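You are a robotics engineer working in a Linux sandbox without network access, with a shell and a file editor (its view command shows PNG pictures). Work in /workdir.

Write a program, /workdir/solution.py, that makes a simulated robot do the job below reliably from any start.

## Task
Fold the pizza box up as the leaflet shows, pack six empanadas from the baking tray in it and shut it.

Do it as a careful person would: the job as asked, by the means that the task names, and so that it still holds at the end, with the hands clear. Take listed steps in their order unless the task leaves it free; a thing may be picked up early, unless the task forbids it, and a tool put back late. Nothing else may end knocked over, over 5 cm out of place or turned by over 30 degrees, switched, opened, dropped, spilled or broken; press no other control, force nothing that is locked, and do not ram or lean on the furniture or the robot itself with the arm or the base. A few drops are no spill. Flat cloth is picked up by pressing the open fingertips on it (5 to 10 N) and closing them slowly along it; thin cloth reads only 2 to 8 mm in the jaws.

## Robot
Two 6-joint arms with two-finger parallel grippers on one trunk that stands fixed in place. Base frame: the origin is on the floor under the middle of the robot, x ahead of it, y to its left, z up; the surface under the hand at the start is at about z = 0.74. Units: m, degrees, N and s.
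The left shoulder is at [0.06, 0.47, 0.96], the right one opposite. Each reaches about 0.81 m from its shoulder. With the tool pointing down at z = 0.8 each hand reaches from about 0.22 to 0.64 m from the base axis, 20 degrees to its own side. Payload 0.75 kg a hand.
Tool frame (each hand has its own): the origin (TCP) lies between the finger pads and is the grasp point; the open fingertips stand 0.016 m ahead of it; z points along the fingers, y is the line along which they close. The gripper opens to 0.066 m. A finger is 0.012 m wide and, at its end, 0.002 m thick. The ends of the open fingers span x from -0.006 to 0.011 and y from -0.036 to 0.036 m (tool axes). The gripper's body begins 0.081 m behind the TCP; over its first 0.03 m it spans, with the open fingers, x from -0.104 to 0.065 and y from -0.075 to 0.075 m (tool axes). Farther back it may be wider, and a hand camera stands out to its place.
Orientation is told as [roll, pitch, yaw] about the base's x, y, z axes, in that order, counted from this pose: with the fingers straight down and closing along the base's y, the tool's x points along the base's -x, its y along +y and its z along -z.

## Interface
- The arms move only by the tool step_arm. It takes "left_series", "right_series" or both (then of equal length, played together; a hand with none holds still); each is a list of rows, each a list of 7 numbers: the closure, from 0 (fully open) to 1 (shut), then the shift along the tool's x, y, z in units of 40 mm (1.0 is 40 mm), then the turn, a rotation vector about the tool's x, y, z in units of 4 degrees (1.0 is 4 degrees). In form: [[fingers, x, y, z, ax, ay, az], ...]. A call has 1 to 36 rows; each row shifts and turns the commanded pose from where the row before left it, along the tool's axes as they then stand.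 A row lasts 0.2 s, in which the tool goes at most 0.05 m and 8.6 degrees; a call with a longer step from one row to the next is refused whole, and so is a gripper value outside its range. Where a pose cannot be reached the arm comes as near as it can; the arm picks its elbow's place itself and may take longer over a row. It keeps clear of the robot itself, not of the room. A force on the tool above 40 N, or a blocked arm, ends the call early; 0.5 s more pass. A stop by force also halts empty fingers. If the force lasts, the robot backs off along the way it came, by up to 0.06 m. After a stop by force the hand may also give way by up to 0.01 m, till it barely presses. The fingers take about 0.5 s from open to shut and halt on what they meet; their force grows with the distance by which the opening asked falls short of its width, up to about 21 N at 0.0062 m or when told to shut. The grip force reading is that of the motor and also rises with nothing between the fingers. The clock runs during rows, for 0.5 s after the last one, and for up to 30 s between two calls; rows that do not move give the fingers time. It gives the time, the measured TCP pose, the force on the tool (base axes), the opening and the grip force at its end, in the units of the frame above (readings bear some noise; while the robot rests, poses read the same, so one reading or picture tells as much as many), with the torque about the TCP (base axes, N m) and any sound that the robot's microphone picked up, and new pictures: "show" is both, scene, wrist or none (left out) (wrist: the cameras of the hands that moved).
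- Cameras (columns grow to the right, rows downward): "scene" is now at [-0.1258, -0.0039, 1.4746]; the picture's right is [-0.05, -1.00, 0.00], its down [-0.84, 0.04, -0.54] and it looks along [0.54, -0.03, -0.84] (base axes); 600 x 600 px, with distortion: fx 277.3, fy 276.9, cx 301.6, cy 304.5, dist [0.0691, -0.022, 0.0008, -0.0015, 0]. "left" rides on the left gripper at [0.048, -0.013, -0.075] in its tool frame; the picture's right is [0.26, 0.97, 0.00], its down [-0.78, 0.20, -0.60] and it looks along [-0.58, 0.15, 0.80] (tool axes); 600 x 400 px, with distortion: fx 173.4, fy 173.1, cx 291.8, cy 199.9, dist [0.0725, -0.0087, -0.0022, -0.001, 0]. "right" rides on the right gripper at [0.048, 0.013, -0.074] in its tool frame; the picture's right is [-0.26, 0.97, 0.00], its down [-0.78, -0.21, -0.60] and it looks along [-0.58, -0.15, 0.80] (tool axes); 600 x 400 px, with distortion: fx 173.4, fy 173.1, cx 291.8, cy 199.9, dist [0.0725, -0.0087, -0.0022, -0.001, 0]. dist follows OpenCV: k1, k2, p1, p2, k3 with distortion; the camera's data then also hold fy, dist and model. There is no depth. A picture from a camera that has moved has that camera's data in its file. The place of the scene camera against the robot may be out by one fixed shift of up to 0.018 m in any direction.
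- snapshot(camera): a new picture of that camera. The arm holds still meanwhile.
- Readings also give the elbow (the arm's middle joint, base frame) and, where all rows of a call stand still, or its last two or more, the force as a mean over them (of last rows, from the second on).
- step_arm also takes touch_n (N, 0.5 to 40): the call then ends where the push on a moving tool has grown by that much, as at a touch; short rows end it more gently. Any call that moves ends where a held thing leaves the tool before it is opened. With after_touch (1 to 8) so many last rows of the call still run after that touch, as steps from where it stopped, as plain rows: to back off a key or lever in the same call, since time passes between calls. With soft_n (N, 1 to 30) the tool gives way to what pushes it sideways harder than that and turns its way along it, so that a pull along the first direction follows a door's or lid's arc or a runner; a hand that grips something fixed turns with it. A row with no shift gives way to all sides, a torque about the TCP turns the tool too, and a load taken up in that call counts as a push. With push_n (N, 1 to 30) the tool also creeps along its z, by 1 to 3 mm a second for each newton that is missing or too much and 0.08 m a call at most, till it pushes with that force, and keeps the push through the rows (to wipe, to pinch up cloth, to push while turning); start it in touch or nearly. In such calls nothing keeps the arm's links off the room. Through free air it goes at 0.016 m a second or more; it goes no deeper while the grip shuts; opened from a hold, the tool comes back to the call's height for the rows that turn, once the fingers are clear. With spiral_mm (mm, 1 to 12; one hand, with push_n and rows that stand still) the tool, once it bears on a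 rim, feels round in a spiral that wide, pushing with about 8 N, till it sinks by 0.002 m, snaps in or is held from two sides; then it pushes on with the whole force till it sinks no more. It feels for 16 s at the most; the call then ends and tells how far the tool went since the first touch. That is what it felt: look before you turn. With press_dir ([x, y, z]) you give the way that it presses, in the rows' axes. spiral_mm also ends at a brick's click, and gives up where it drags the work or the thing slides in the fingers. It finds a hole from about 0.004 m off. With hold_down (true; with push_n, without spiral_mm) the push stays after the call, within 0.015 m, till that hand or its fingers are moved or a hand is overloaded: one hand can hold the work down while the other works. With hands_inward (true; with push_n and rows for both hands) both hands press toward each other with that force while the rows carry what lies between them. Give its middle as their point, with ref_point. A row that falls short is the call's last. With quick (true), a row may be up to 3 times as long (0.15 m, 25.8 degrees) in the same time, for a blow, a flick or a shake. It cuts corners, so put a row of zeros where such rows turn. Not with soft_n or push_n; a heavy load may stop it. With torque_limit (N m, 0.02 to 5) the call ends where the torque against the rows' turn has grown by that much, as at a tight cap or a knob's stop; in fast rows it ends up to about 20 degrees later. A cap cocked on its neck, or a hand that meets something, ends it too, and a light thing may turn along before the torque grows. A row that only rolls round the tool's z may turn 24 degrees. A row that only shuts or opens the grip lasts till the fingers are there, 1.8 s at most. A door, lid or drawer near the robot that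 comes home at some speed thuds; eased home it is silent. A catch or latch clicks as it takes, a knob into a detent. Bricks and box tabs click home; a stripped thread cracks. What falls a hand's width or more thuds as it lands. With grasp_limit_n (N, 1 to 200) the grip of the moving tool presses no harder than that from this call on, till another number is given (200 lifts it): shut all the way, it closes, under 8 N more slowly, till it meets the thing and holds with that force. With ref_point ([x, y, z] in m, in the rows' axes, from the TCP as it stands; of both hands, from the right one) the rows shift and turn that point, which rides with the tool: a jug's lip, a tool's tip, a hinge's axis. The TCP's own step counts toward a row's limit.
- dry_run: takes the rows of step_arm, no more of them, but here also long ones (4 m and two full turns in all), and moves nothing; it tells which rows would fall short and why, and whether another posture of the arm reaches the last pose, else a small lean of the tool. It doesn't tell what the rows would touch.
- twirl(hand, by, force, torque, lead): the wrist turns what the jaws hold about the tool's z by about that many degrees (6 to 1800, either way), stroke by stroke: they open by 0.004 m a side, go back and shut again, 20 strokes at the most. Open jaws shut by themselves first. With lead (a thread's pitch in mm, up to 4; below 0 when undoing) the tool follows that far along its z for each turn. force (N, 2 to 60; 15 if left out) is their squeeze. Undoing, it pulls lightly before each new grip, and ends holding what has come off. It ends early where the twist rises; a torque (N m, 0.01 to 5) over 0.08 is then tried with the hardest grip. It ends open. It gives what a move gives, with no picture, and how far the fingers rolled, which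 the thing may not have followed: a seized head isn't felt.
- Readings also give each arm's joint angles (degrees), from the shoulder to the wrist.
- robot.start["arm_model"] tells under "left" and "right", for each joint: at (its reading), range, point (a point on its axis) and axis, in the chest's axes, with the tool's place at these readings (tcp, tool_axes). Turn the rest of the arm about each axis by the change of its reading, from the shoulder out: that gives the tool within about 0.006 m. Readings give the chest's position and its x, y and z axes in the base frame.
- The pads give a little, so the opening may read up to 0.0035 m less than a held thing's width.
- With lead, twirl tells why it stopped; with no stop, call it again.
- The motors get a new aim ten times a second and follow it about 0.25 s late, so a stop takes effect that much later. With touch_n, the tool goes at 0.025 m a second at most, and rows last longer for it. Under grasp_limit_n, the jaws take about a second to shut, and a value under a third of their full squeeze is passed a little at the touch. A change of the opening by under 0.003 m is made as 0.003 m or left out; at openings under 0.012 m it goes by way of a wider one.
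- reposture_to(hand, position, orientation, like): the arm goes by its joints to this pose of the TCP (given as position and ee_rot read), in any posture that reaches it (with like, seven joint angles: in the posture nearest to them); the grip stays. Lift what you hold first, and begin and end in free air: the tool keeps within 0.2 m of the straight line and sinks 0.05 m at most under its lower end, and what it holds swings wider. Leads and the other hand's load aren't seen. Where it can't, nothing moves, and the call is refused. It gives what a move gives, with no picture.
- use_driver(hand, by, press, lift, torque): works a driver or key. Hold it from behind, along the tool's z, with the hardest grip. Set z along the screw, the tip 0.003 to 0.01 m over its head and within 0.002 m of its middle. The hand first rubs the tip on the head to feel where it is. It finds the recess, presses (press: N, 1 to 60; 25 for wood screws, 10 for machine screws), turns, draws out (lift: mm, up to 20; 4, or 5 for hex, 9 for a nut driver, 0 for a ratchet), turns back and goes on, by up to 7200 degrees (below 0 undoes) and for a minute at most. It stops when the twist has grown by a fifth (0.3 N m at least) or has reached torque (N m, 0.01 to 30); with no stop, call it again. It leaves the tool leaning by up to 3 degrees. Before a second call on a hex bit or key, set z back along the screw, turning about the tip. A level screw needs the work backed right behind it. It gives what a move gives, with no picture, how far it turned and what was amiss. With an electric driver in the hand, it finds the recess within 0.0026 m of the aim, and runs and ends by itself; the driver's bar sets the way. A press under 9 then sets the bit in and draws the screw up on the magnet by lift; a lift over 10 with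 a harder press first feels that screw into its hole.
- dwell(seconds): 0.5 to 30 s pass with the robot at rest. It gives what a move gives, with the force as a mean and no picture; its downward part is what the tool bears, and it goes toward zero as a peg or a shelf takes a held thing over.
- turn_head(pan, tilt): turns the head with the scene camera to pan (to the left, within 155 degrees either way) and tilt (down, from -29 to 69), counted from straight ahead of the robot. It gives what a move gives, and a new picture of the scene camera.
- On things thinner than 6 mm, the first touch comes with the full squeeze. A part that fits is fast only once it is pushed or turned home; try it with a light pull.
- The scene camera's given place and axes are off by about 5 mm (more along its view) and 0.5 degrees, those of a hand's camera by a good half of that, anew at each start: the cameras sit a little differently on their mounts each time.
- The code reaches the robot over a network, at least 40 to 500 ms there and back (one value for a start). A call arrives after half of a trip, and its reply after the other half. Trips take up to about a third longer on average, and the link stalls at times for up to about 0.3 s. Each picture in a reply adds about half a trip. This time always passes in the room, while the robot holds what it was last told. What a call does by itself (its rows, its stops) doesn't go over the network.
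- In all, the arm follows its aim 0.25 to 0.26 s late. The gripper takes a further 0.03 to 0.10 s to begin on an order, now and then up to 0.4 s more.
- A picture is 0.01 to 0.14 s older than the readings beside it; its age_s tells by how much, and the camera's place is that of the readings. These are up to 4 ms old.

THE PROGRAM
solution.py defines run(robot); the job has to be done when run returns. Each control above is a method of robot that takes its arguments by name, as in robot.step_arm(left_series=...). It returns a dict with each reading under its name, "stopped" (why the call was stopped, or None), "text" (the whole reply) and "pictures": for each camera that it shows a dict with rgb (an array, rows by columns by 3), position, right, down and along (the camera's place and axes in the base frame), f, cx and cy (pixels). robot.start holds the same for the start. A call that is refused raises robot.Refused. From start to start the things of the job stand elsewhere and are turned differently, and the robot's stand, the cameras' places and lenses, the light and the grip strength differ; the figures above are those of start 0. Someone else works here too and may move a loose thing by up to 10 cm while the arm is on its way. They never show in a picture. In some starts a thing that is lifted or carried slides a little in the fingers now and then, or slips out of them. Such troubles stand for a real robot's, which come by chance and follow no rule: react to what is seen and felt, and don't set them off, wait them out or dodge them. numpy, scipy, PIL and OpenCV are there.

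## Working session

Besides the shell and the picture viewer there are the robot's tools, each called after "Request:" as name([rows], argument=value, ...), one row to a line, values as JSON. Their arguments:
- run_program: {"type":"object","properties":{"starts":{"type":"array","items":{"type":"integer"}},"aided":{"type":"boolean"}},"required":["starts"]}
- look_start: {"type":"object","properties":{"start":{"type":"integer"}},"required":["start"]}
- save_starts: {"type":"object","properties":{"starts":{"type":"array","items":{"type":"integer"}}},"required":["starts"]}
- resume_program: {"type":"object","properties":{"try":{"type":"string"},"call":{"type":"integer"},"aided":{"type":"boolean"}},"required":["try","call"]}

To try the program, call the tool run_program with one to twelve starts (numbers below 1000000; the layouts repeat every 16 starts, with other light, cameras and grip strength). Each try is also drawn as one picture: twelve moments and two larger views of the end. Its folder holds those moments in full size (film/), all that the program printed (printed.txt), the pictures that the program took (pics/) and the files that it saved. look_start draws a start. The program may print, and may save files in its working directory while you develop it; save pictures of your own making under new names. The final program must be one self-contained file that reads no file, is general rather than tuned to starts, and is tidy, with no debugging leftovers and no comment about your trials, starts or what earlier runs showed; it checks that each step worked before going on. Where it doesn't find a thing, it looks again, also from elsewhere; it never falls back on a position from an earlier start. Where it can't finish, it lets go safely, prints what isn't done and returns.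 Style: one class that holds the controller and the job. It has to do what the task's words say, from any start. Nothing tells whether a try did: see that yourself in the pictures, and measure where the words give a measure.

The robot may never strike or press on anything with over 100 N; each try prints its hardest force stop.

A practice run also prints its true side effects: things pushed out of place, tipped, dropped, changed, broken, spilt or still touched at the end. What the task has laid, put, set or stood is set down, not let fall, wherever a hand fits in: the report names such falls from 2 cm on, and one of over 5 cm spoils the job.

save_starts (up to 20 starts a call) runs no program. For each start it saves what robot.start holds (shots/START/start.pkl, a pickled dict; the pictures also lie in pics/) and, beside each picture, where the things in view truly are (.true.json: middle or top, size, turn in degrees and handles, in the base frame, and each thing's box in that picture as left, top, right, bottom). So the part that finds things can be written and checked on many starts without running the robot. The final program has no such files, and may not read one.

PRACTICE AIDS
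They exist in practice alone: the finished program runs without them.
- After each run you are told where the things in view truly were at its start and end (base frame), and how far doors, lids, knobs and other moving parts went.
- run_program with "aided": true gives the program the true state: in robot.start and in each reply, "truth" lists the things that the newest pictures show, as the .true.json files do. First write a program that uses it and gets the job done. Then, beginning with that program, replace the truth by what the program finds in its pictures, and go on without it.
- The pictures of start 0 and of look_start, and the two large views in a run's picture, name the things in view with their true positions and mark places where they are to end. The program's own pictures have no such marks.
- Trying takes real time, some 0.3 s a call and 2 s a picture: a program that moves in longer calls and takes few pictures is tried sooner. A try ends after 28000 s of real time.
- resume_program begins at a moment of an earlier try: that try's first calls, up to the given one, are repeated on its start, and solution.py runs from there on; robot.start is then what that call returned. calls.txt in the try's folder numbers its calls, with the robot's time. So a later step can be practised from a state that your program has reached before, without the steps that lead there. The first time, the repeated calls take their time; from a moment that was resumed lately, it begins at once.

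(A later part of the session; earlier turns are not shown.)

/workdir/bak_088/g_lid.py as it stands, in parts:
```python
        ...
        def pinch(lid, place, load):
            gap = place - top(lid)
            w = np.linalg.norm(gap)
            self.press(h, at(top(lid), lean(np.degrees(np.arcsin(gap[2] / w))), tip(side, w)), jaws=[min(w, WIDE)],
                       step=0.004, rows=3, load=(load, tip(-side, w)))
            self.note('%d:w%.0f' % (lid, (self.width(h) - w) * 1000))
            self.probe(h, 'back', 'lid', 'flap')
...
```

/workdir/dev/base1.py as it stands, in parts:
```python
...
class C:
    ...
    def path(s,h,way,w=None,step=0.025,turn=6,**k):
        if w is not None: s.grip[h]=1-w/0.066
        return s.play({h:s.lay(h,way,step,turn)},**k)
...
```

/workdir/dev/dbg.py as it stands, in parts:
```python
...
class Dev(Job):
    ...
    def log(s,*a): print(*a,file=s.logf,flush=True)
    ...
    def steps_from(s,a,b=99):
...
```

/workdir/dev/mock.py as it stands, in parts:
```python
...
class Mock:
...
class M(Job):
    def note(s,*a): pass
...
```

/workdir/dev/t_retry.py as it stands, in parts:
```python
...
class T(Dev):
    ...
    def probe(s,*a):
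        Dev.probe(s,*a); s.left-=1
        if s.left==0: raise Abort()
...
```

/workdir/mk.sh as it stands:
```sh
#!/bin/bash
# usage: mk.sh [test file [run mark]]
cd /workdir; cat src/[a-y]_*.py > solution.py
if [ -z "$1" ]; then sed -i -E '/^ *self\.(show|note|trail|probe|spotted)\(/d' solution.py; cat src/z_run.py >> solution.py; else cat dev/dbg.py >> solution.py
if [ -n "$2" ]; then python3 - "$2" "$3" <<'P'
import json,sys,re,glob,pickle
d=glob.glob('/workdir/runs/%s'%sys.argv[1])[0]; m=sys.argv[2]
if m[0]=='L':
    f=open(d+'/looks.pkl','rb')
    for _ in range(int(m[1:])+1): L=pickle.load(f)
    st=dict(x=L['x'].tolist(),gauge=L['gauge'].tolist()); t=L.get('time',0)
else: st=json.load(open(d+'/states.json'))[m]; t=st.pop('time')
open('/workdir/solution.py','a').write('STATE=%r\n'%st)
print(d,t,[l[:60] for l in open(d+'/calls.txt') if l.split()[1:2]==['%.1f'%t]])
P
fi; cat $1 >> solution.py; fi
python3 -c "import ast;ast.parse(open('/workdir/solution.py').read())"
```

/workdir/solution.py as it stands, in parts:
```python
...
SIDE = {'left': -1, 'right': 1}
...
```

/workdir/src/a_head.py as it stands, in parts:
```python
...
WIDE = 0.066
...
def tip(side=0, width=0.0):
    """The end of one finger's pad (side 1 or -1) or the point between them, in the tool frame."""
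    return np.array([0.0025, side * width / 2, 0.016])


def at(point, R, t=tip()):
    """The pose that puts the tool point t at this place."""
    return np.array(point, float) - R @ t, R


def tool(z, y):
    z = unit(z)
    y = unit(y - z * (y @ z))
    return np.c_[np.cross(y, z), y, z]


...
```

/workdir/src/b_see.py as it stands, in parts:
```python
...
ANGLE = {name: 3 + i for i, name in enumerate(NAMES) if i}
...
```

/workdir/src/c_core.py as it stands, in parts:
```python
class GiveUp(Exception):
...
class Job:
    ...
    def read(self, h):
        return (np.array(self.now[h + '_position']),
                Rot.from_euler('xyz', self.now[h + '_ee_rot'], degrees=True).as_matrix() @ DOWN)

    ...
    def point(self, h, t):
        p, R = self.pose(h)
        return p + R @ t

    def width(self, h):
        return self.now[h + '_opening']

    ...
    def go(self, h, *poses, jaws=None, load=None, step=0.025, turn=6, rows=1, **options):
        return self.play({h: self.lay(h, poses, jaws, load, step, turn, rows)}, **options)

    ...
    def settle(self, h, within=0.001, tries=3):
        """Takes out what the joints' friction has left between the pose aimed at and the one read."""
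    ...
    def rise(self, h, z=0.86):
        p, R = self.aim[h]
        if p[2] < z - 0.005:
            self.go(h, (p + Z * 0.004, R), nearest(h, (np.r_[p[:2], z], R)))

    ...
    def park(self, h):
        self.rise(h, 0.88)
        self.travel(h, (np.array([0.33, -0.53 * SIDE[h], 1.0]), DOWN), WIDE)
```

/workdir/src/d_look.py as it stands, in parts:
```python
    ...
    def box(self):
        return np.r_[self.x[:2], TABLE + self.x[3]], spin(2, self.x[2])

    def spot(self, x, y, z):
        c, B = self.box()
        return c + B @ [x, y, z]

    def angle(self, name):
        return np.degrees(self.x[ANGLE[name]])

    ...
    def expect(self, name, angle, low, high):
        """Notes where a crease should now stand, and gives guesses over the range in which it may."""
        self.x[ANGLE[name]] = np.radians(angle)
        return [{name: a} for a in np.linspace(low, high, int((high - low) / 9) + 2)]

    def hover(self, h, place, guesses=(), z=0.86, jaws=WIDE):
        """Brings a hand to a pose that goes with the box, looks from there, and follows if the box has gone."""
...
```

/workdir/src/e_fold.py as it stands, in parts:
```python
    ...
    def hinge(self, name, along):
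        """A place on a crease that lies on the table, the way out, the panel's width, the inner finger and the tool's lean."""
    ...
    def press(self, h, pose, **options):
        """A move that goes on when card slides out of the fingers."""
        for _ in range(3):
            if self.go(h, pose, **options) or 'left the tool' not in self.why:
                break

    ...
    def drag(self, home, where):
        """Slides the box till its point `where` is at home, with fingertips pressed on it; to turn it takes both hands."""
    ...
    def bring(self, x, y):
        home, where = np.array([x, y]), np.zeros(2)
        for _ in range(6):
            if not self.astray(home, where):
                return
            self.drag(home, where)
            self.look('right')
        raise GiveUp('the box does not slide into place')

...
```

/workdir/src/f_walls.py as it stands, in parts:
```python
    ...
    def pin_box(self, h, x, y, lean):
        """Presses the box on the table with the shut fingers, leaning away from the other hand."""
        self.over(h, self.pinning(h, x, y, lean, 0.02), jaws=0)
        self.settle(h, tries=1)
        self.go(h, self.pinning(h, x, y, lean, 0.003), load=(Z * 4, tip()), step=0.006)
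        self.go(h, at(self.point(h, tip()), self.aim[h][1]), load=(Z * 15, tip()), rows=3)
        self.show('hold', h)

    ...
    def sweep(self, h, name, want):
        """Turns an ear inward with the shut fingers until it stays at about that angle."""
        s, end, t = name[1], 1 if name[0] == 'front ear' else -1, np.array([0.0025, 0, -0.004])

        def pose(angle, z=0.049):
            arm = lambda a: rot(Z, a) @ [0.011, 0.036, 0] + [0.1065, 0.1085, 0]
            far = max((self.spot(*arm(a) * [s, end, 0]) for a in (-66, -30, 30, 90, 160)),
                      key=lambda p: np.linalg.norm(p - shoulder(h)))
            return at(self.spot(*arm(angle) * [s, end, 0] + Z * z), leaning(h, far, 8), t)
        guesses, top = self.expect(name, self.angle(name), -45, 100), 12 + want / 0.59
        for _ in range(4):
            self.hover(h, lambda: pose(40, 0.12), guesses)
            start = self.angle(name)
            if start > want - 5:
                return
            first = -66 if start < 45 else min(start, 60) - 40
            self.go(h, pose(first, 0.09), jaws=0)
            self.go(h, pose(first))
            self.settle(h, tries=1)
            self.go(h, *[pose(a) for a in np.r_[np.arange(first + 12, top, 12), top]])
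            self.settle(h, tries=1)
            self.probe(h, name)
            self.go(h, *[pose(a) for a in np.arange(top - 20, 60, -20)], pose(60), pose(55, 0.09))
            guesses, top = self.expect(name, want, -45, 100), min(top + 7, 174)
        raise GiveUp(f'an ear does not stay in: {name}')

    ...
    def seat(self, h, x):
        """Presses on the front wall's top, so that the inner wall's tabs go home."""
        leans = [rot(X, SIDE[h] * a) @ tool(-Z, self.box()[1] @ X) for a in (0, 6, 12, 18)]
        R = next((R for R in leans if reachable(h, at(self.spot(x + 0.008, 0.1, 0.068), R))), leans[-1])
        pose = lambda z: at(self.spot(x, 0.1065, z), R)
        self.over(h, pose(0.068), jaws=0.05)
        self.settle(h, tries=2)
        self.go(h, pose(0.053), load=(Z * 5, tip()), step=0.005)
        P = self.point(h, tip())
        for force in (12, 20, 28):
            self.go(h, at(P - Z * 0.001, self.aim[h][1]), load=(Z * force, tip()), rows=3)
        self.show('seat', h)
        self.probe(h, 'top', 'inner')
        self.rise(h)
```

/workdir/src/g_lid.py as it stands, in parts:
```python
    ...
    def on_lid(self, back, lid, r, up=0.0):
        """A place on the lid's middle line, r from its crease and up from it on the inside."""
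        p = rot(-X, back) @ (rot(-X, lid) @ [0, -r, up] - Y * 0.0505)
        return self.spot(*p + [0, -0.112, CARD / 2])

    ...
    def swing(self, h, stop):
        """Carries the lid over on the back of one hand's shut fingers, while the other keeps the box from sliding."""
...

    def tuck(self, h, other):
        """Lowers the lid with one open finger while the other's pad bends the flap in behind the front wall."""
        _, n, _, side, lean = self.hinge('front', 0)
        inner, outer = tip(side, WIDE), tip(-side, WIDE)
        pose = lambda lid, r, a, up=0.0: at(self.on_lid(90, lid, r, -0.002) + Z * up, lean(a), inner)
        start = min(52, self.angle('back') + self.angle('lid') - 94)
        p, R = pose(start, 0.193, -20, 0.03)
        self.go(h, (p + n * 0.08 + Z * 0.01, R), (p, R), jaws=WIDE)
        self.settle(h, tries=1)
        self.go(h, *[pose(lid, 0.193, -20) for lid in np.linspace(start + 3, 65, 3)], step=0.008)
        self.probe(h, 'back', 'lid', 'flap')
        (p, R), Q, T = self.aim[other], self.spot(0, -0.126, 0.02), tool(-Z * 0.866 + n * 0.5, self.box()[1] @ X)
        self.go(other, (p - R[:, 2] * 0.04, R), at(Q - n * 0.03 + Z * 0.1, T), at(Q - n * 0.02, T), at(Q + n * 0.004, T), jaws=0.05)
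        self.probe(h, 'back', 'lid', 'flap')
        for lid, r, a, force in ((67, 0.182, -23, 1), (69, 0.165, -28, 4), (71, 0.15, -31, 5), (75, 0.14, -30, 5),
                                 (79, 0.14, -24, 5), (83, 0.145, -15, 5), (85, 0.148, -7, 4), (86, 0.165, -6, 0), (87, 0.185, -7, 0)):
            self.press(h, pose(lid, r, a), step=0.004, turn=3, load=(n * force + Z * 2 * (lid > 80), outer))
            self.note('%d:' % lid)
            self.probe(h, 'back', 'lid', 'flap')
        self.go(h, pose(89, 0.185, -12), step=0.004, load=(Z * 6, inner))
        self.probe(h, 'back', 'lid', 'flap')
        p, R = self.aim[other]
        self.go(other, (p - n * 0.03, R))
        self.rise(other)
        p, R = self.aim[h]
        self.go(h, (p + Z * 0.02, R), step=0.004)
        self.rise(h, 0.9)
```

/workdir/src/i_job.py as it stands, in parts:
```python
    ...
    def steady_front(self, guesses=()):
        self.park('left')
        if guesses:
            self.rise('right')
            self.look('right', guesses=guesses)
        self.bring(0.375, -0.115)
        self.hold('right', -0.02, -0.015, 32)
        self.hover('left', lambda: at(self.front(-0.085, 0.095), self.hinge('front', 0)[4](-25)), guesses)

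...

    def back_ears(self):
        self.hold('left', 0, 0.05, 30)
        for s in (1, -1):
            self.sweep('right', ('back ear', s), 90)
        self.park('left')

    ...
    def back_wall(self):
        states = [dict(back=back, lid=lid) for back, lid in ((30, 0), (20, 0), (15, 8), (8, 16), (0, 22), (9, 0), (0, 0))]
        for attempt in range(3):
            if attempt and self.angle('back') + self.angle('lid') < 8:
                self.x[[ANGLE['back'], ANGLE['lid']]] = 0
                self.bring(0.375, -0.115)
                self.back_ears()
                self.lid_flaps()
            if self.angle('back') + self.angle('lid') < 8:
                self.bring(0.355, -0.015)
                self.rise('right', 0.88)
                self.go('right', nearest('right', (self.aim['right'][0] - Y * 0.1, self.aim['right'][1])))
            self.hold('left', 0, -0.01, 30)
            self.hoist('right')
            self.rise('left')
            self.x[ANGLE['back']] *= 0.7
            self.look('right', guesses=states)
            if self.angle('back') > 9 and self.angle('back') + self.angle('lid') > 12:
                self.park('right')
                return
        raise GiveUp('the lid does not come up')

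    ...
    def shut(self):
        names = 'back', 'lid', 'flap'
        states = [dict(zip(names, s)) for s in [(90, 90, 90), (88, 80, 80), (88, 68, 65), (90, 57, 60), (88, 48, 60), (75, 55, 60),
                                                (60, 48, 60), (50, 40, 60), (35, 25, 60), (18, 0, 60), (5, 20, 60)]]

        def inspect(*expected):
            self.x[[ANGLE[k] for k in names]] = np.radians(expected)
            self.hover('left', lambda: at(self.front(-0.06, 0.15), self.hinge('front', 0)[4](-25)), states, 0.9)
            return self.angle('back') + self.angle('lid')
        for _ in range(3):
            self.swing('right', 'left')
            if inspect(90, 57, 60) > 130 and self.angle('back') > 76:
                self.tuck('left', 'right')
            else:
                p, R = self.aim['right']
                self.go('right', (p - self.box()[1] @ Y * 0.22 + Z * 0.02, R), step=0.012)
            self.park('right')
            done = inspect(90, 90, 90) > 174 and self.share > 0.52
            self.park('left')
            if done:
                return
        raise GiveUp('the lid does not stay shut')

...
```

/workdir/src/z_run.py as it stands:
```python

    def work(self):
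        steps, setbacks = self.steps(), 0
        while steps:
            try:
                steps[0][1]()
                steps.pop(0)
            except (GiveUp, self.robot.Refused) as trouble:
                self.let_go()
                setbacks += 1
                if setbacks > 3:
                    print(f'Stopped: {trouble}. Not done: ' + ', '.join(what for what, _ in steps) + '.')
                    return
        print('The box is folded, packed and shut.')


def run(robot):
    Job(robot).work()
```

```bash
cd /workdir && mkdir -p bak_090 && cp src/*.py bak_090/ && python3 - <<'E'
import sys,re
sys.path.insert(0,'dev'); from sub import sub
s=open('src/g_lid.py').read()
s=s[:s.index('    def tuck(self, h, other):')]+'''    def pinch(self, h, lid, ahead, under, load=0 * Z):
        """Holds the lid down with one fingertip and sets the other so many mm ahead of its end and under its plane.

        Gives how far the lid has kept the hand from coming down."""
        _, _, _, side, lean = self.hinge('front', 0)
        top = self.on_lid(90, lid, 0.185, -0.002)
        gap = self.on_lid(90, lid, 0.2095 + ahead / 1000, under / 1000) - top
        w = np.linalg.norm(gap)
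        self.press(h, at(top, lean(np.degrees(np.arcsin(gap[2] / w))), tip(side, w)), jaws=[min(w, WIDE)],
                   step=0.004, rows=3, load=(load, tip(-side, w)))
        self.note('%d:z%.0f' % (lid, (self.point(h, tip(side, self.width(h))) - top)[2] * 1000))
        self.probe(h, 'back', 'lid', 'flap')
        return (self.point(h, tip(side, self.width(h))) - top)[2]

    def bend_in(self, h, depth, more):
        """Bends the flap in as the lid comes down; tells whether it has passed behind the front wall.

        The fingertip slides up the flap toward its crease, which keeps the lid against the other finger."""
        n = self.box()[1] @ Y
        self.pinch(h, 64, 31, depth - 1)
        self.pinch(h, 65, 19, depth, n)
        for lid, ahead, under in ((68, 9, depth - 4), (72, 0, depth - 6), (76, -2, depth - 7), (80, -1, min(25, depth - 7)),
                                  (82, 1, 21), (84, 2.5, 17)):
            short = self.pinch(h, lid, ahead - more, under, n * 3 + Z * 3 * (lid > 79))
        return short < 0.009

    def tuck(self, h, other):
        """Lowers the lid with its flap inside while the other hand backs the box; tells whether the flap went in."""
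        _, n, _, side, lean = self.hinge('front', 0)
        inner = tip(side, WIDE)
        pose = lambda lid, a, up=0.0: at(self.on_lid(90, lid, 0.185, -0.002) + Z * up, lean(a), inner)
        start = min(52, self.angle('back') + self.angle('lid') - 94)
        p, R = pose(start, -8, 0.03)
        self.go(h, pose(start, -20, 0.04)[0:1] + (lean(-20),), jaws=WIDE) if False else None
        self.go(h, (p + n * 0.08 + Z * 0.01, R), (p, R), jaws=WIDE)
        self.settle(h, tries=1)
        self.go(h, *[pose(lid, -5) for lid in np.linspace(start + 3, 64, 3)], step=0.008)
        (p, R), Q, T = self.aim[other], self.spot(0, -0.126, 0.02), tool(-Z * 0.866 + n * 0.5, self.box()[1] @ X)
        self.go(other, (p - R[:, 2] * 0.04, R), at(Q - n * 0.03 + Z * 0.1, T), at(Q - n * 0.02, T), at(Q + n * 0.004, T),
                jaws=0.05)
        for depth, more in ((31, 2), (29, 6), (33, 6)):
            tucked = self.bend_in(h, depth, more)
            if tucked:
                self.pinch(h, 86, 14, 11.5, Z * 2)
                self.pinch(h, 87, 37.5, 9, Z * 2)
                self.go(h, pose(89, -12), jaws=[WIDE], step=0.004, load=(Z * 6, inner))
                self.probe(h, 'back', 'lid', 'flap')
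                break
            self.pinch(h, 74, 0, 22)
        p, R = self.aim[other]
        self.go(other, (p - n * 0.03, R), (p - n * 0.14 + Z * 0.02, R))
        self.park(other)
        p, R = self.aim[h]
        self.go(h, (p + Z * 0.02, R), jaws=WIDE, step=0.004)
        self.go(h, (p + Z * 0.06 + n * 0.06 * (not tucked), R))
        self.rise(h, 0.9)
        return tucked
'''
s=s.replace("        self.go(h, pose(start, -20, 0.04)[0:1] + (lean(-20),), jaws=WIDE) if False else None\n","")
open('src/g_lid.py','w').write(s)

sub('i_job.py','''            self.swing('right', 'left')
            if inspect(90, 57, 60) > 130 and self.angle('back') > 76:
                self.tuck('left', 'right')
            else:
                p, R = self.aim['right']
                self.go('right', (p - self.box()[1] @ Y * 0.22 + Z * 0.02, R), step=0.012)
            self.park('right')
            done = inspect(90, 90, 90) > 174 and self.share > 0.52
''','''            self.swing('right', 'left')
            tucked = False
            if inspect(90, 57, 60) > 130 and self.angle('back') > 76:
                tucked = self.tuck('left', 'right')
            else:
                p, R = self.aim['right']
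                self.go('right', (p - self.box()[1] @ Y * 0.22 + Z * 0.02, R), step=0.012)
                self.park('right')
            done = inspect(*(90, 90, 90) if tucked else (52, 45, 60)) > 174 and self.share > (0.55 if tucked else 0.65)
''')
sub('i_job.py','''    def back_ears(self):
        self.hold''','''    def back_ears(self):
        self.bring(0.375, -0.115)
        self.hold''')
sub('i_job.py','''                self.bring(0.375, -0.115)
                self.back_ears()''','''                self.back_ears()''')
sub('i_job.py','if setbacks > 3:','if setbacks > 5:')
sub('e_fold.py','''                return
            self.drag(home, where)
            self.look('right')''','''                return
            self.park('left')
            self.drag(home, where)
            self.look('right')''')
sub('f_walls.py','''        self.go(h, at(self.point(h, tip()), self.aim[h][1]), load=(Z * 15, tip()), rows=3)
''','''        P = self.point(h, tip())
        P[2] -= 2 * np.clip(P[2] - self.spot(x, y, 0.005)[2], 0, 0.007)
        self.go(h, at(P, self.aim[h][1]), load=(Z * 15, tip()), rows=3)
''')
sub('f_walls.py','''        guesses, top = self.expect(name, self.angle(name), -45, 100), 12 + want / 0.59
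        for _ in range(4):
            self.hover(h, lambda: pose(40, 0.12), guesses)
            start = self.angle(name)
            if start > want - 5:
                return
''','''        guesses, top, held = self.expect(name, self.angle(name), -45, 100), 12 + want / 0.59, self.spot(0, 0, 0)
        for _ in range(4):
            self.hover(h, lambda: pose(40, 0.12), guesses)
            start = self.angle(name)
            if np.linalg.norm(self.spot(0, 0, 0) - held) > 0.02:
                raise GiveUp('the box slides from under the hand')
            if start > want - 5:
                return
''')
E
cat > dev/t_multi.py <<'E'
class T(Dev):
    tried=False
    def look(s,*a,**k):
        if s.now['time']>2150: raise SystemError('time')
        return Dev.look(s,*a,**k)
    def recentre(s,h,dy):
        r=s.robot.snapshot(camera=h); b=[x for x in r.get('truth',[]) if x['name']=='pizza box']
        s.x[:2]=s.x0
        if b: s.x[1]=b[0]['centre'][1]+s.gauge[1]
        s.x[1]+=dy/1000
    def bend_in(s,h,depth,more):
        if not s.tried:
            s.tried=True; n=s.box()[1]@Y; s.x0=s.x[:2].copy(); k=int(s.now['time'])%2; sg=1-2*k
            s.log('   ',*s.buf); s.buf=[]
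            for b,dy in [(31,0),(31,-5),(31,5),(34,0),(28,0),(34,5*sg),(28,-5*sg)]+[(37,0)]*(int(s.now['time'])%3==0):
                s.recentre(h,dy); s.pinch(h,64,31,b-1); s.buf=[]
                s.pinch(h,65,19,b,n)
                for lid,a,u in ((68,9,b-4),(72,0,b-6),(76,-2,b-7)): s.pinch(h,lid,a-2,u,n*3)
                s.log('  X',b,dy,*s.buf,'w%.0f/%.0f g%.0f'%(s.width(h)*1000,s.jaws[h]*1000,s.now[h+'_grip_force'])); s.buf=[]
                if (b,dy) in ((31,0),(31,-5)):
                    x=s.x.copy(); s.x[[ANGLE['back'],ANGLE['lid']]]=np.radians([87,79])
                    s.look(h,guesses=[dict(back=87,lid=l,flap=f) for l in (77,83) for f in (55,70,85,100)]); s.x=x
                s.pinch(h,68,20,b-3); s.buf=[]
            if k:
                s.recentre(h,0); ok=Job.bend_in(s,h,27,-11); s.log('  F',ok,*s.buf); s.buf=[]
                s.pinch(h,74,0,22); s.log('  B',*s.buf); s.buf=[]
            s.recentre(h,0); s.x[1]=s.x0[1] if abs(s.x[1]-s.x0[1])<0.003 else s.x[1]
        ok=Job.bend_in(s,h,depth,more); s.log('  R',ok,*s.buf); s.buf=[]
        return ok
def run(robot):
    T(robot).steps_from(0)
E
./mk.sh dev/t_multi.py && python3 dev/mock.py 0 7; sed -n 40,110p src/g_lid.py
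```

```text
0 calls 802 rows 3221 pics 158
   front_ears>sweep near 0.168
7 calls 820 rows 3306 pics 160
   front_ears>sweep near 0.168
   pack>take2>take left reach [0.311 0.234 0.767] [-49.  19.  46.  53.  12. -81.]
   pack>take2>take>settle left reach [0.318 0.226 0.771] [-49.  19.  45.  53.  12. -81.]
   pack>take2>take>grip left reach [0.318 0.226 0.771] [-49.  19.  45.  53.  12. -81.]
        self.hover(stop, lambda: brace(0.126, 0.11), z=0.88)
        self.go(stop, brace(0.126, 0.03), jaws=0, grasp_limit_n=200)
        self.settle(stop, tries=1)
        self.go(stop, brace(0.116, 0.03))
        R, back, lid = self.hinge('flap', 0)[4](-45), self.angle('back'), self.angle('lid')
        if back + lid > 70:
            # Once both creases are soft, only a push low on the lid stands the back wall up.
            start = self.on_lid(back, lid, 0.015) - self.box()[1] @ Y * 0.08
            path = [(a, lid, 0.015) for a in np.linspace(back - 10, 90, 8)]
            path += [(90, lid + (60 - lid) * f, 0.015 + 0.085 * f) for f in np.linspace(0.1, 1, 8)]
        else:
            start, angles = self.on_lid(0, 0, 0.26, 0.03), np.r_[np.linspace(back + lid - 3, 125, 29), np.linspace(129, 150, 7)]
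            lids = np.maximum(np.clip(0.2 * angles, lid, max(lid, 12)), angles - 90)
            path = zip(angles - lids, lids, np.interp(angles, [110, 140], [0.188, 0.1]))
        self.over(h, at(start, R), 0.95, 0)
        path = [at(self.on_lid(*place, -0.003), R) for place in path]
        self.go(h, path[0])
        self.go(h, *path[1:], step=0.012)
        self.show('swung', h)
        self.probe(stop, 'back', 'lid', 'flap', ('wing', 1), ('wing', -1))
        (p, R), n = self.aim[stop], self.box()[1] @ Y
        self.go(stop, (p + n * 0.04 + Z * 0.01, R), (p + n * 0.08 + Z * 0.12, R))

    def pinch(self, h, lid, ahead, under, load=0 * Z):
        """Holds the lid down with one fingertip and sets the other so many mm ahead of its end and under its plane.

        Gives how far the lid has kept the hand from coming down."""
        _, _, _, side, lean = self.hinge('front', 0)
        top = self.on_lid(90, lid, 0.185, -0.002)
        gap = self.on_lid(90, lid, 0.2095 + ahead / 1000, under / 1000) - top
        w = np.linalg.norm(gap)
        self.press(h, at(top, lean(np.degrees(np.arcsin(gap[2] / w))), tip(side, w)), jaws=[min(w, WIDE)],
                   step=0.004, rows=3, load=(load, tip(-side, w)))
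        self.note('%d:z%.0f' % (lid, (self.point(h, tip(side, self.width(h))) - top)[2] * 1000))
        self.probe(h, 'back', 'lid', 'flap')
        return (self.point(h, tip(side, self.width(h))) - top)[2]

    def bend_in(self, h, depth, more):
        """Bends the flap in as the lid comes down; tells whether it has passed behind the front wall.

        The fingertip slides up the flap toward its crease, which keeps the lid against the other finger."""
        n = self.box()[1] @ Y
        self.pinch(h, 64, 31, depth - 1)
        self.pinch(h, 65, 19, depth, n)
        for lid, ahead, under in ((68, 9, depth - 4), (72, 0, depth - 6), (76, -2, depth - 7), (80, -1, min(25, depth - 7)),
                                  (82, 1, 21), (84, 2.5, 17)):
            short = self.pinch(h, lid, ahead - more, under, n * 3 + Z * 3 * (lid > 79))
        return short < 0.009

    def tuck(self, h, other):
        """Lowers the lid with its flap inside while the other hand backs the box; tells whether the flap went in."""
        _, n, _, side, lean = self.hinge('front', 0)
        inner = tip(side, WIDE)
        pose = lambda lid, a, up=0.0: at(self.on_lid(90, lid, 0.185, -0.002) + Z * up, lean(a), inner)
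        start = min(52, self.angle('back') + self.angle('lid') - 94)
        p, R = pose(start, -8, 0.03)
        self.go(h, (p + n * 0.08 + Z * 0.01, R), (p, R), jaws=WIDE)
        self.settle(h, tries=1)
        self.go(h, *[pose(lid, -5) for lid in np.linspace(start + 3, 64, 3)], step=0.008)
        (p, R), Q, T = self.aim[other], self.spot(0, -0.126, 0.02), tool(-Z * 0.866 + n * 0.5, self.box()[1] @ X)
        self.go(other, (p - R[:, 2] * 0.04, R), at(Q - n * 0.03 + Z * 0.1, T), at(Q - n * 0.02, T), at(Q + n * 0.004, T),
                jaws=0.05)
        for depth, more in ((31, 2), (29, 6), (33, 6)):
            tucked = self.bend_in(h, depth, more)
            if tucked:
                self.pinch(h, 86, 14, 11.5, Z * 2)
                self.pinch(h, 87, 37.5, 9, Z * 2)
                self.go(h, pose(89, -12), jaws=[WIDE], step=0.004, load=(Z * 6, inner))
                self.probe(h, 'back', 'lid', 'flap')
                break
            self.pinch(h, 74, 0, 22)Traceback (most recent call last):
  File "<stdin>", line 89, in <module>
  File "/workdir/dev/sub.py", line 2, in sub
    s=open('/workdir/src/'+f).read(); assert s.count(a)>=1,(f,a); open('/workdir/src/'+f,'w').write(s.replace(a,b) if n==0 else s.replace(a,b,n))
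                                             ^^^^^^^^^^^^^
AssertionError: ('i_job.py', 'if setbacks > 3:')
```

```bash
cd /workdir && python3 - <<'E'
import sys,re
sys.path.insert(0,'dev'); from sub import sub
sub('z_run.py','if setbacks > 3:','if setbacks > 5:')
sub('e_fold.py','''                return
            self.drag(home, where)
            self.look('right')''','''                return
            self.park('left')
            self.drag(home, where)
            self.look('right')''')
sub('f_walls.py','''        self.go(h, at(self.point(h, tip()), self.aim[h][1]), load=(Z * 15, tip()), rows=3)
''','''        P = self.point(h, tip())
        P[2] -= 2 * np.clip(P[2] - self.spot(x, y, 0.005)[2], 0, 0.007)
        self.go(h, at(P, self.aim[h][1]), load=(Z * 15, tip()), rows=3)
''')
sub('f_walls.py','''        guesses, top = self.expect(name, self.angle(name), -45, 100), 12 + want / 0.59
        for _ in range(4):
            self.hover(h, lambda: pose(40, 0.12), guesses)
            start = self.angle(name)
            if start > want - 5:
                return
''','''        guesses, top, held = self.expect(name, self.angle(name), -45, 100), 12 + want / 0.59, self.spot(0, 0, 0)
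        for _ in range(4):
            self.hover(h, lambda: pose(40, 0.12), guesses)
            start = self.angle(name)
            if np.linalg.norm(self.spot(0, 0, 0) - held) > 0.02:
                raise GiveUp('the box slides from under the hand')
            if start > want - 5:
                return
''')
E
./mk.sh dev/t_multi.py && python3 dev/mock.py 0 7 | grep -v take2; grep -n "def back_ears" -A7 src/i_job.py; grep -n "def back_wall" -A9 src/i_job.py
cat > dev/mock2.py <<'E'
import sys; argv=sys.argv; sys.argv=sys.argv[:1]
src=open('/workdir/dev/mock.py').read(); exec(src)
exec(open('/workdir/solution.py').read())
Refused=Mock.Refused
Mock.snapshot=lambda s,**k: dict(s.now,truth=[])
import os; os.chdir('/tmp')
r=Mock(0); j=T(r); j.x[:3]=(0.36,-0.02,-0.05)
def lk(*h,guesses=()): j.share=0.7; return True
Dev.look=lambda s,*h,guesses=(): lk()
for h in SIDE: j.park(h)
for t in (0,1,3):
    j.tried=False; r.now['time']=t; j.x[[ANGLE['back'],ANGLE['lid']]]=np.radians([18,0]); j.shut(); print(r.calls,r.rows,r.bad)
print(open('/tmp/log.txt').read()[:1500])
E
python3 dev/mock2.py
```

```text
0 calls 804 rows 3223 pics 158
   front_ears>sweep near 0.168
7 calls 822 rows 3308 pics 160
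   front_ears>sweep near 0.168
70:    def back_ears(self):
71-        self.bring(0.375, -0.115)
72-        self.hold('left', 0, 0.05, 30)
73-        for s in (1, -1):
74-            self.sweep('right', ('back ear', s), 90)
75-        self.park('left')
76-
77-    def lid_flaps(self):
82:    def back_wall(self):
83-        states = [dict(back=back, lid=lid) for back, lid in ((30, 0), (20, 0), (15, 8), (8, 16), (0, 22), (9, 0), (0, 0))]
84-        for attempt in range(3):
85-            if attempt and self.angle('back') + self.angle('lid') < 8:
86-                self.x[[ANGLE['back'], ANGLE['lid']]] = 0
87-                self.back_ears()
88-                self.lid_flaps()
89-            if self.angle('back') + self.angle('lid') < 8:
90-                self.bring(0.355, -0.015)
91-                self.rise('right', 0.88)
87 499 {}
173 984 {}
265 1496 {}
    swung r tip (-0 -24 102) err (0 2 -3) F (-1 -0 -1) w2.0/0 g0 >>[''] >>[''] >>[''] >>[''] >>[''] >>[''] >>[''] >>[''] >>[''] >>[''] >>['']
    [? ? ? ? ? None] >>[''] >>[''] >>[''] >>[''] >>[''] >>[''] >>['']
  X 31 0 >>[''] 65:z9 [? ? ? None] >>[''] 68:z10 [? ? ? None] >>[''] 72:z8 [? ? ? None] >>[''] 76:z-3 [? ? ? None] w33/33 g0
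  X 31 -5 >>[''] 65:z9 [? ? ? None] >>[''] 68:z10 [? ? ? None] >>[''] 72:z9 [? ? ? None] >>[''] 76:z-3 [? ? ? None] w33/33 g0
  X 31 5 >>[''] 65:z9 [? ? ? None] >>[''] 68:z10 [? ? ? None] >>[''] 72:z8 [? ? ? None] >>[''] 76:z-3 [? ? ? None] w33/33 g0
  X 34 0 >>[''] 65:z9 [? ? ? None] >>[''] 68:z10 [? ? ? None] >>[''] 72:z3 [? ? ? None] >>[''] 76:z-3 [? ? ? None] w36/36 g0
  X 28 0 >>[''] 65:z9 [? ? ? None] >>[''] 68:z10 [? ? ? None] >>[''] 72:z9 [? ? ? None] >>[''] 76:z-3 [? ? ? None] w31/31 g0
  X 34 5 >>[''] 65:z8 [? ? ? None] >>[''] 68:z10 [? ? ? None] >>[''] 72:z2 [? ? ? None] >>[''] 76:z-3 [? ? ? None] w36/36 g0
  X 28 -5 >>[''] 65:z9 [? ? ? None] >>[''] 68:z10 [? ? ? None] >>[''] 72:z10 [? ? ? None] >>[''] 76:z-3 [? ? ? None] w31/31 g0
  X 37 0 >>[''] 65:z9 [? ? ? None] >>[''] 68:z10 [? ? ? None] >>[''] 72:z-3 [? ? ? None] >>[''] 76:z-3 [? ? ? None] w38/38 g0
  R True >>[''] 64:z-0 [? ? ? None] >>[''] 65:z9 [? ? ? None] >>[''] 68:z10 [? ? ? None] >>[''] 72:z8 [? ? ? None] >>[''] 76:z-3 [? ? ? None] >>[''] 80:z-6 [? ? ? None] >>[''] 82:z-2 [? ? ? None] >>[''] 84:z-2 [? ? ? None]
    swung r tip (-0 -24 102) err (0 2 -3) F (-1 -0 -1) w2.0/0
```

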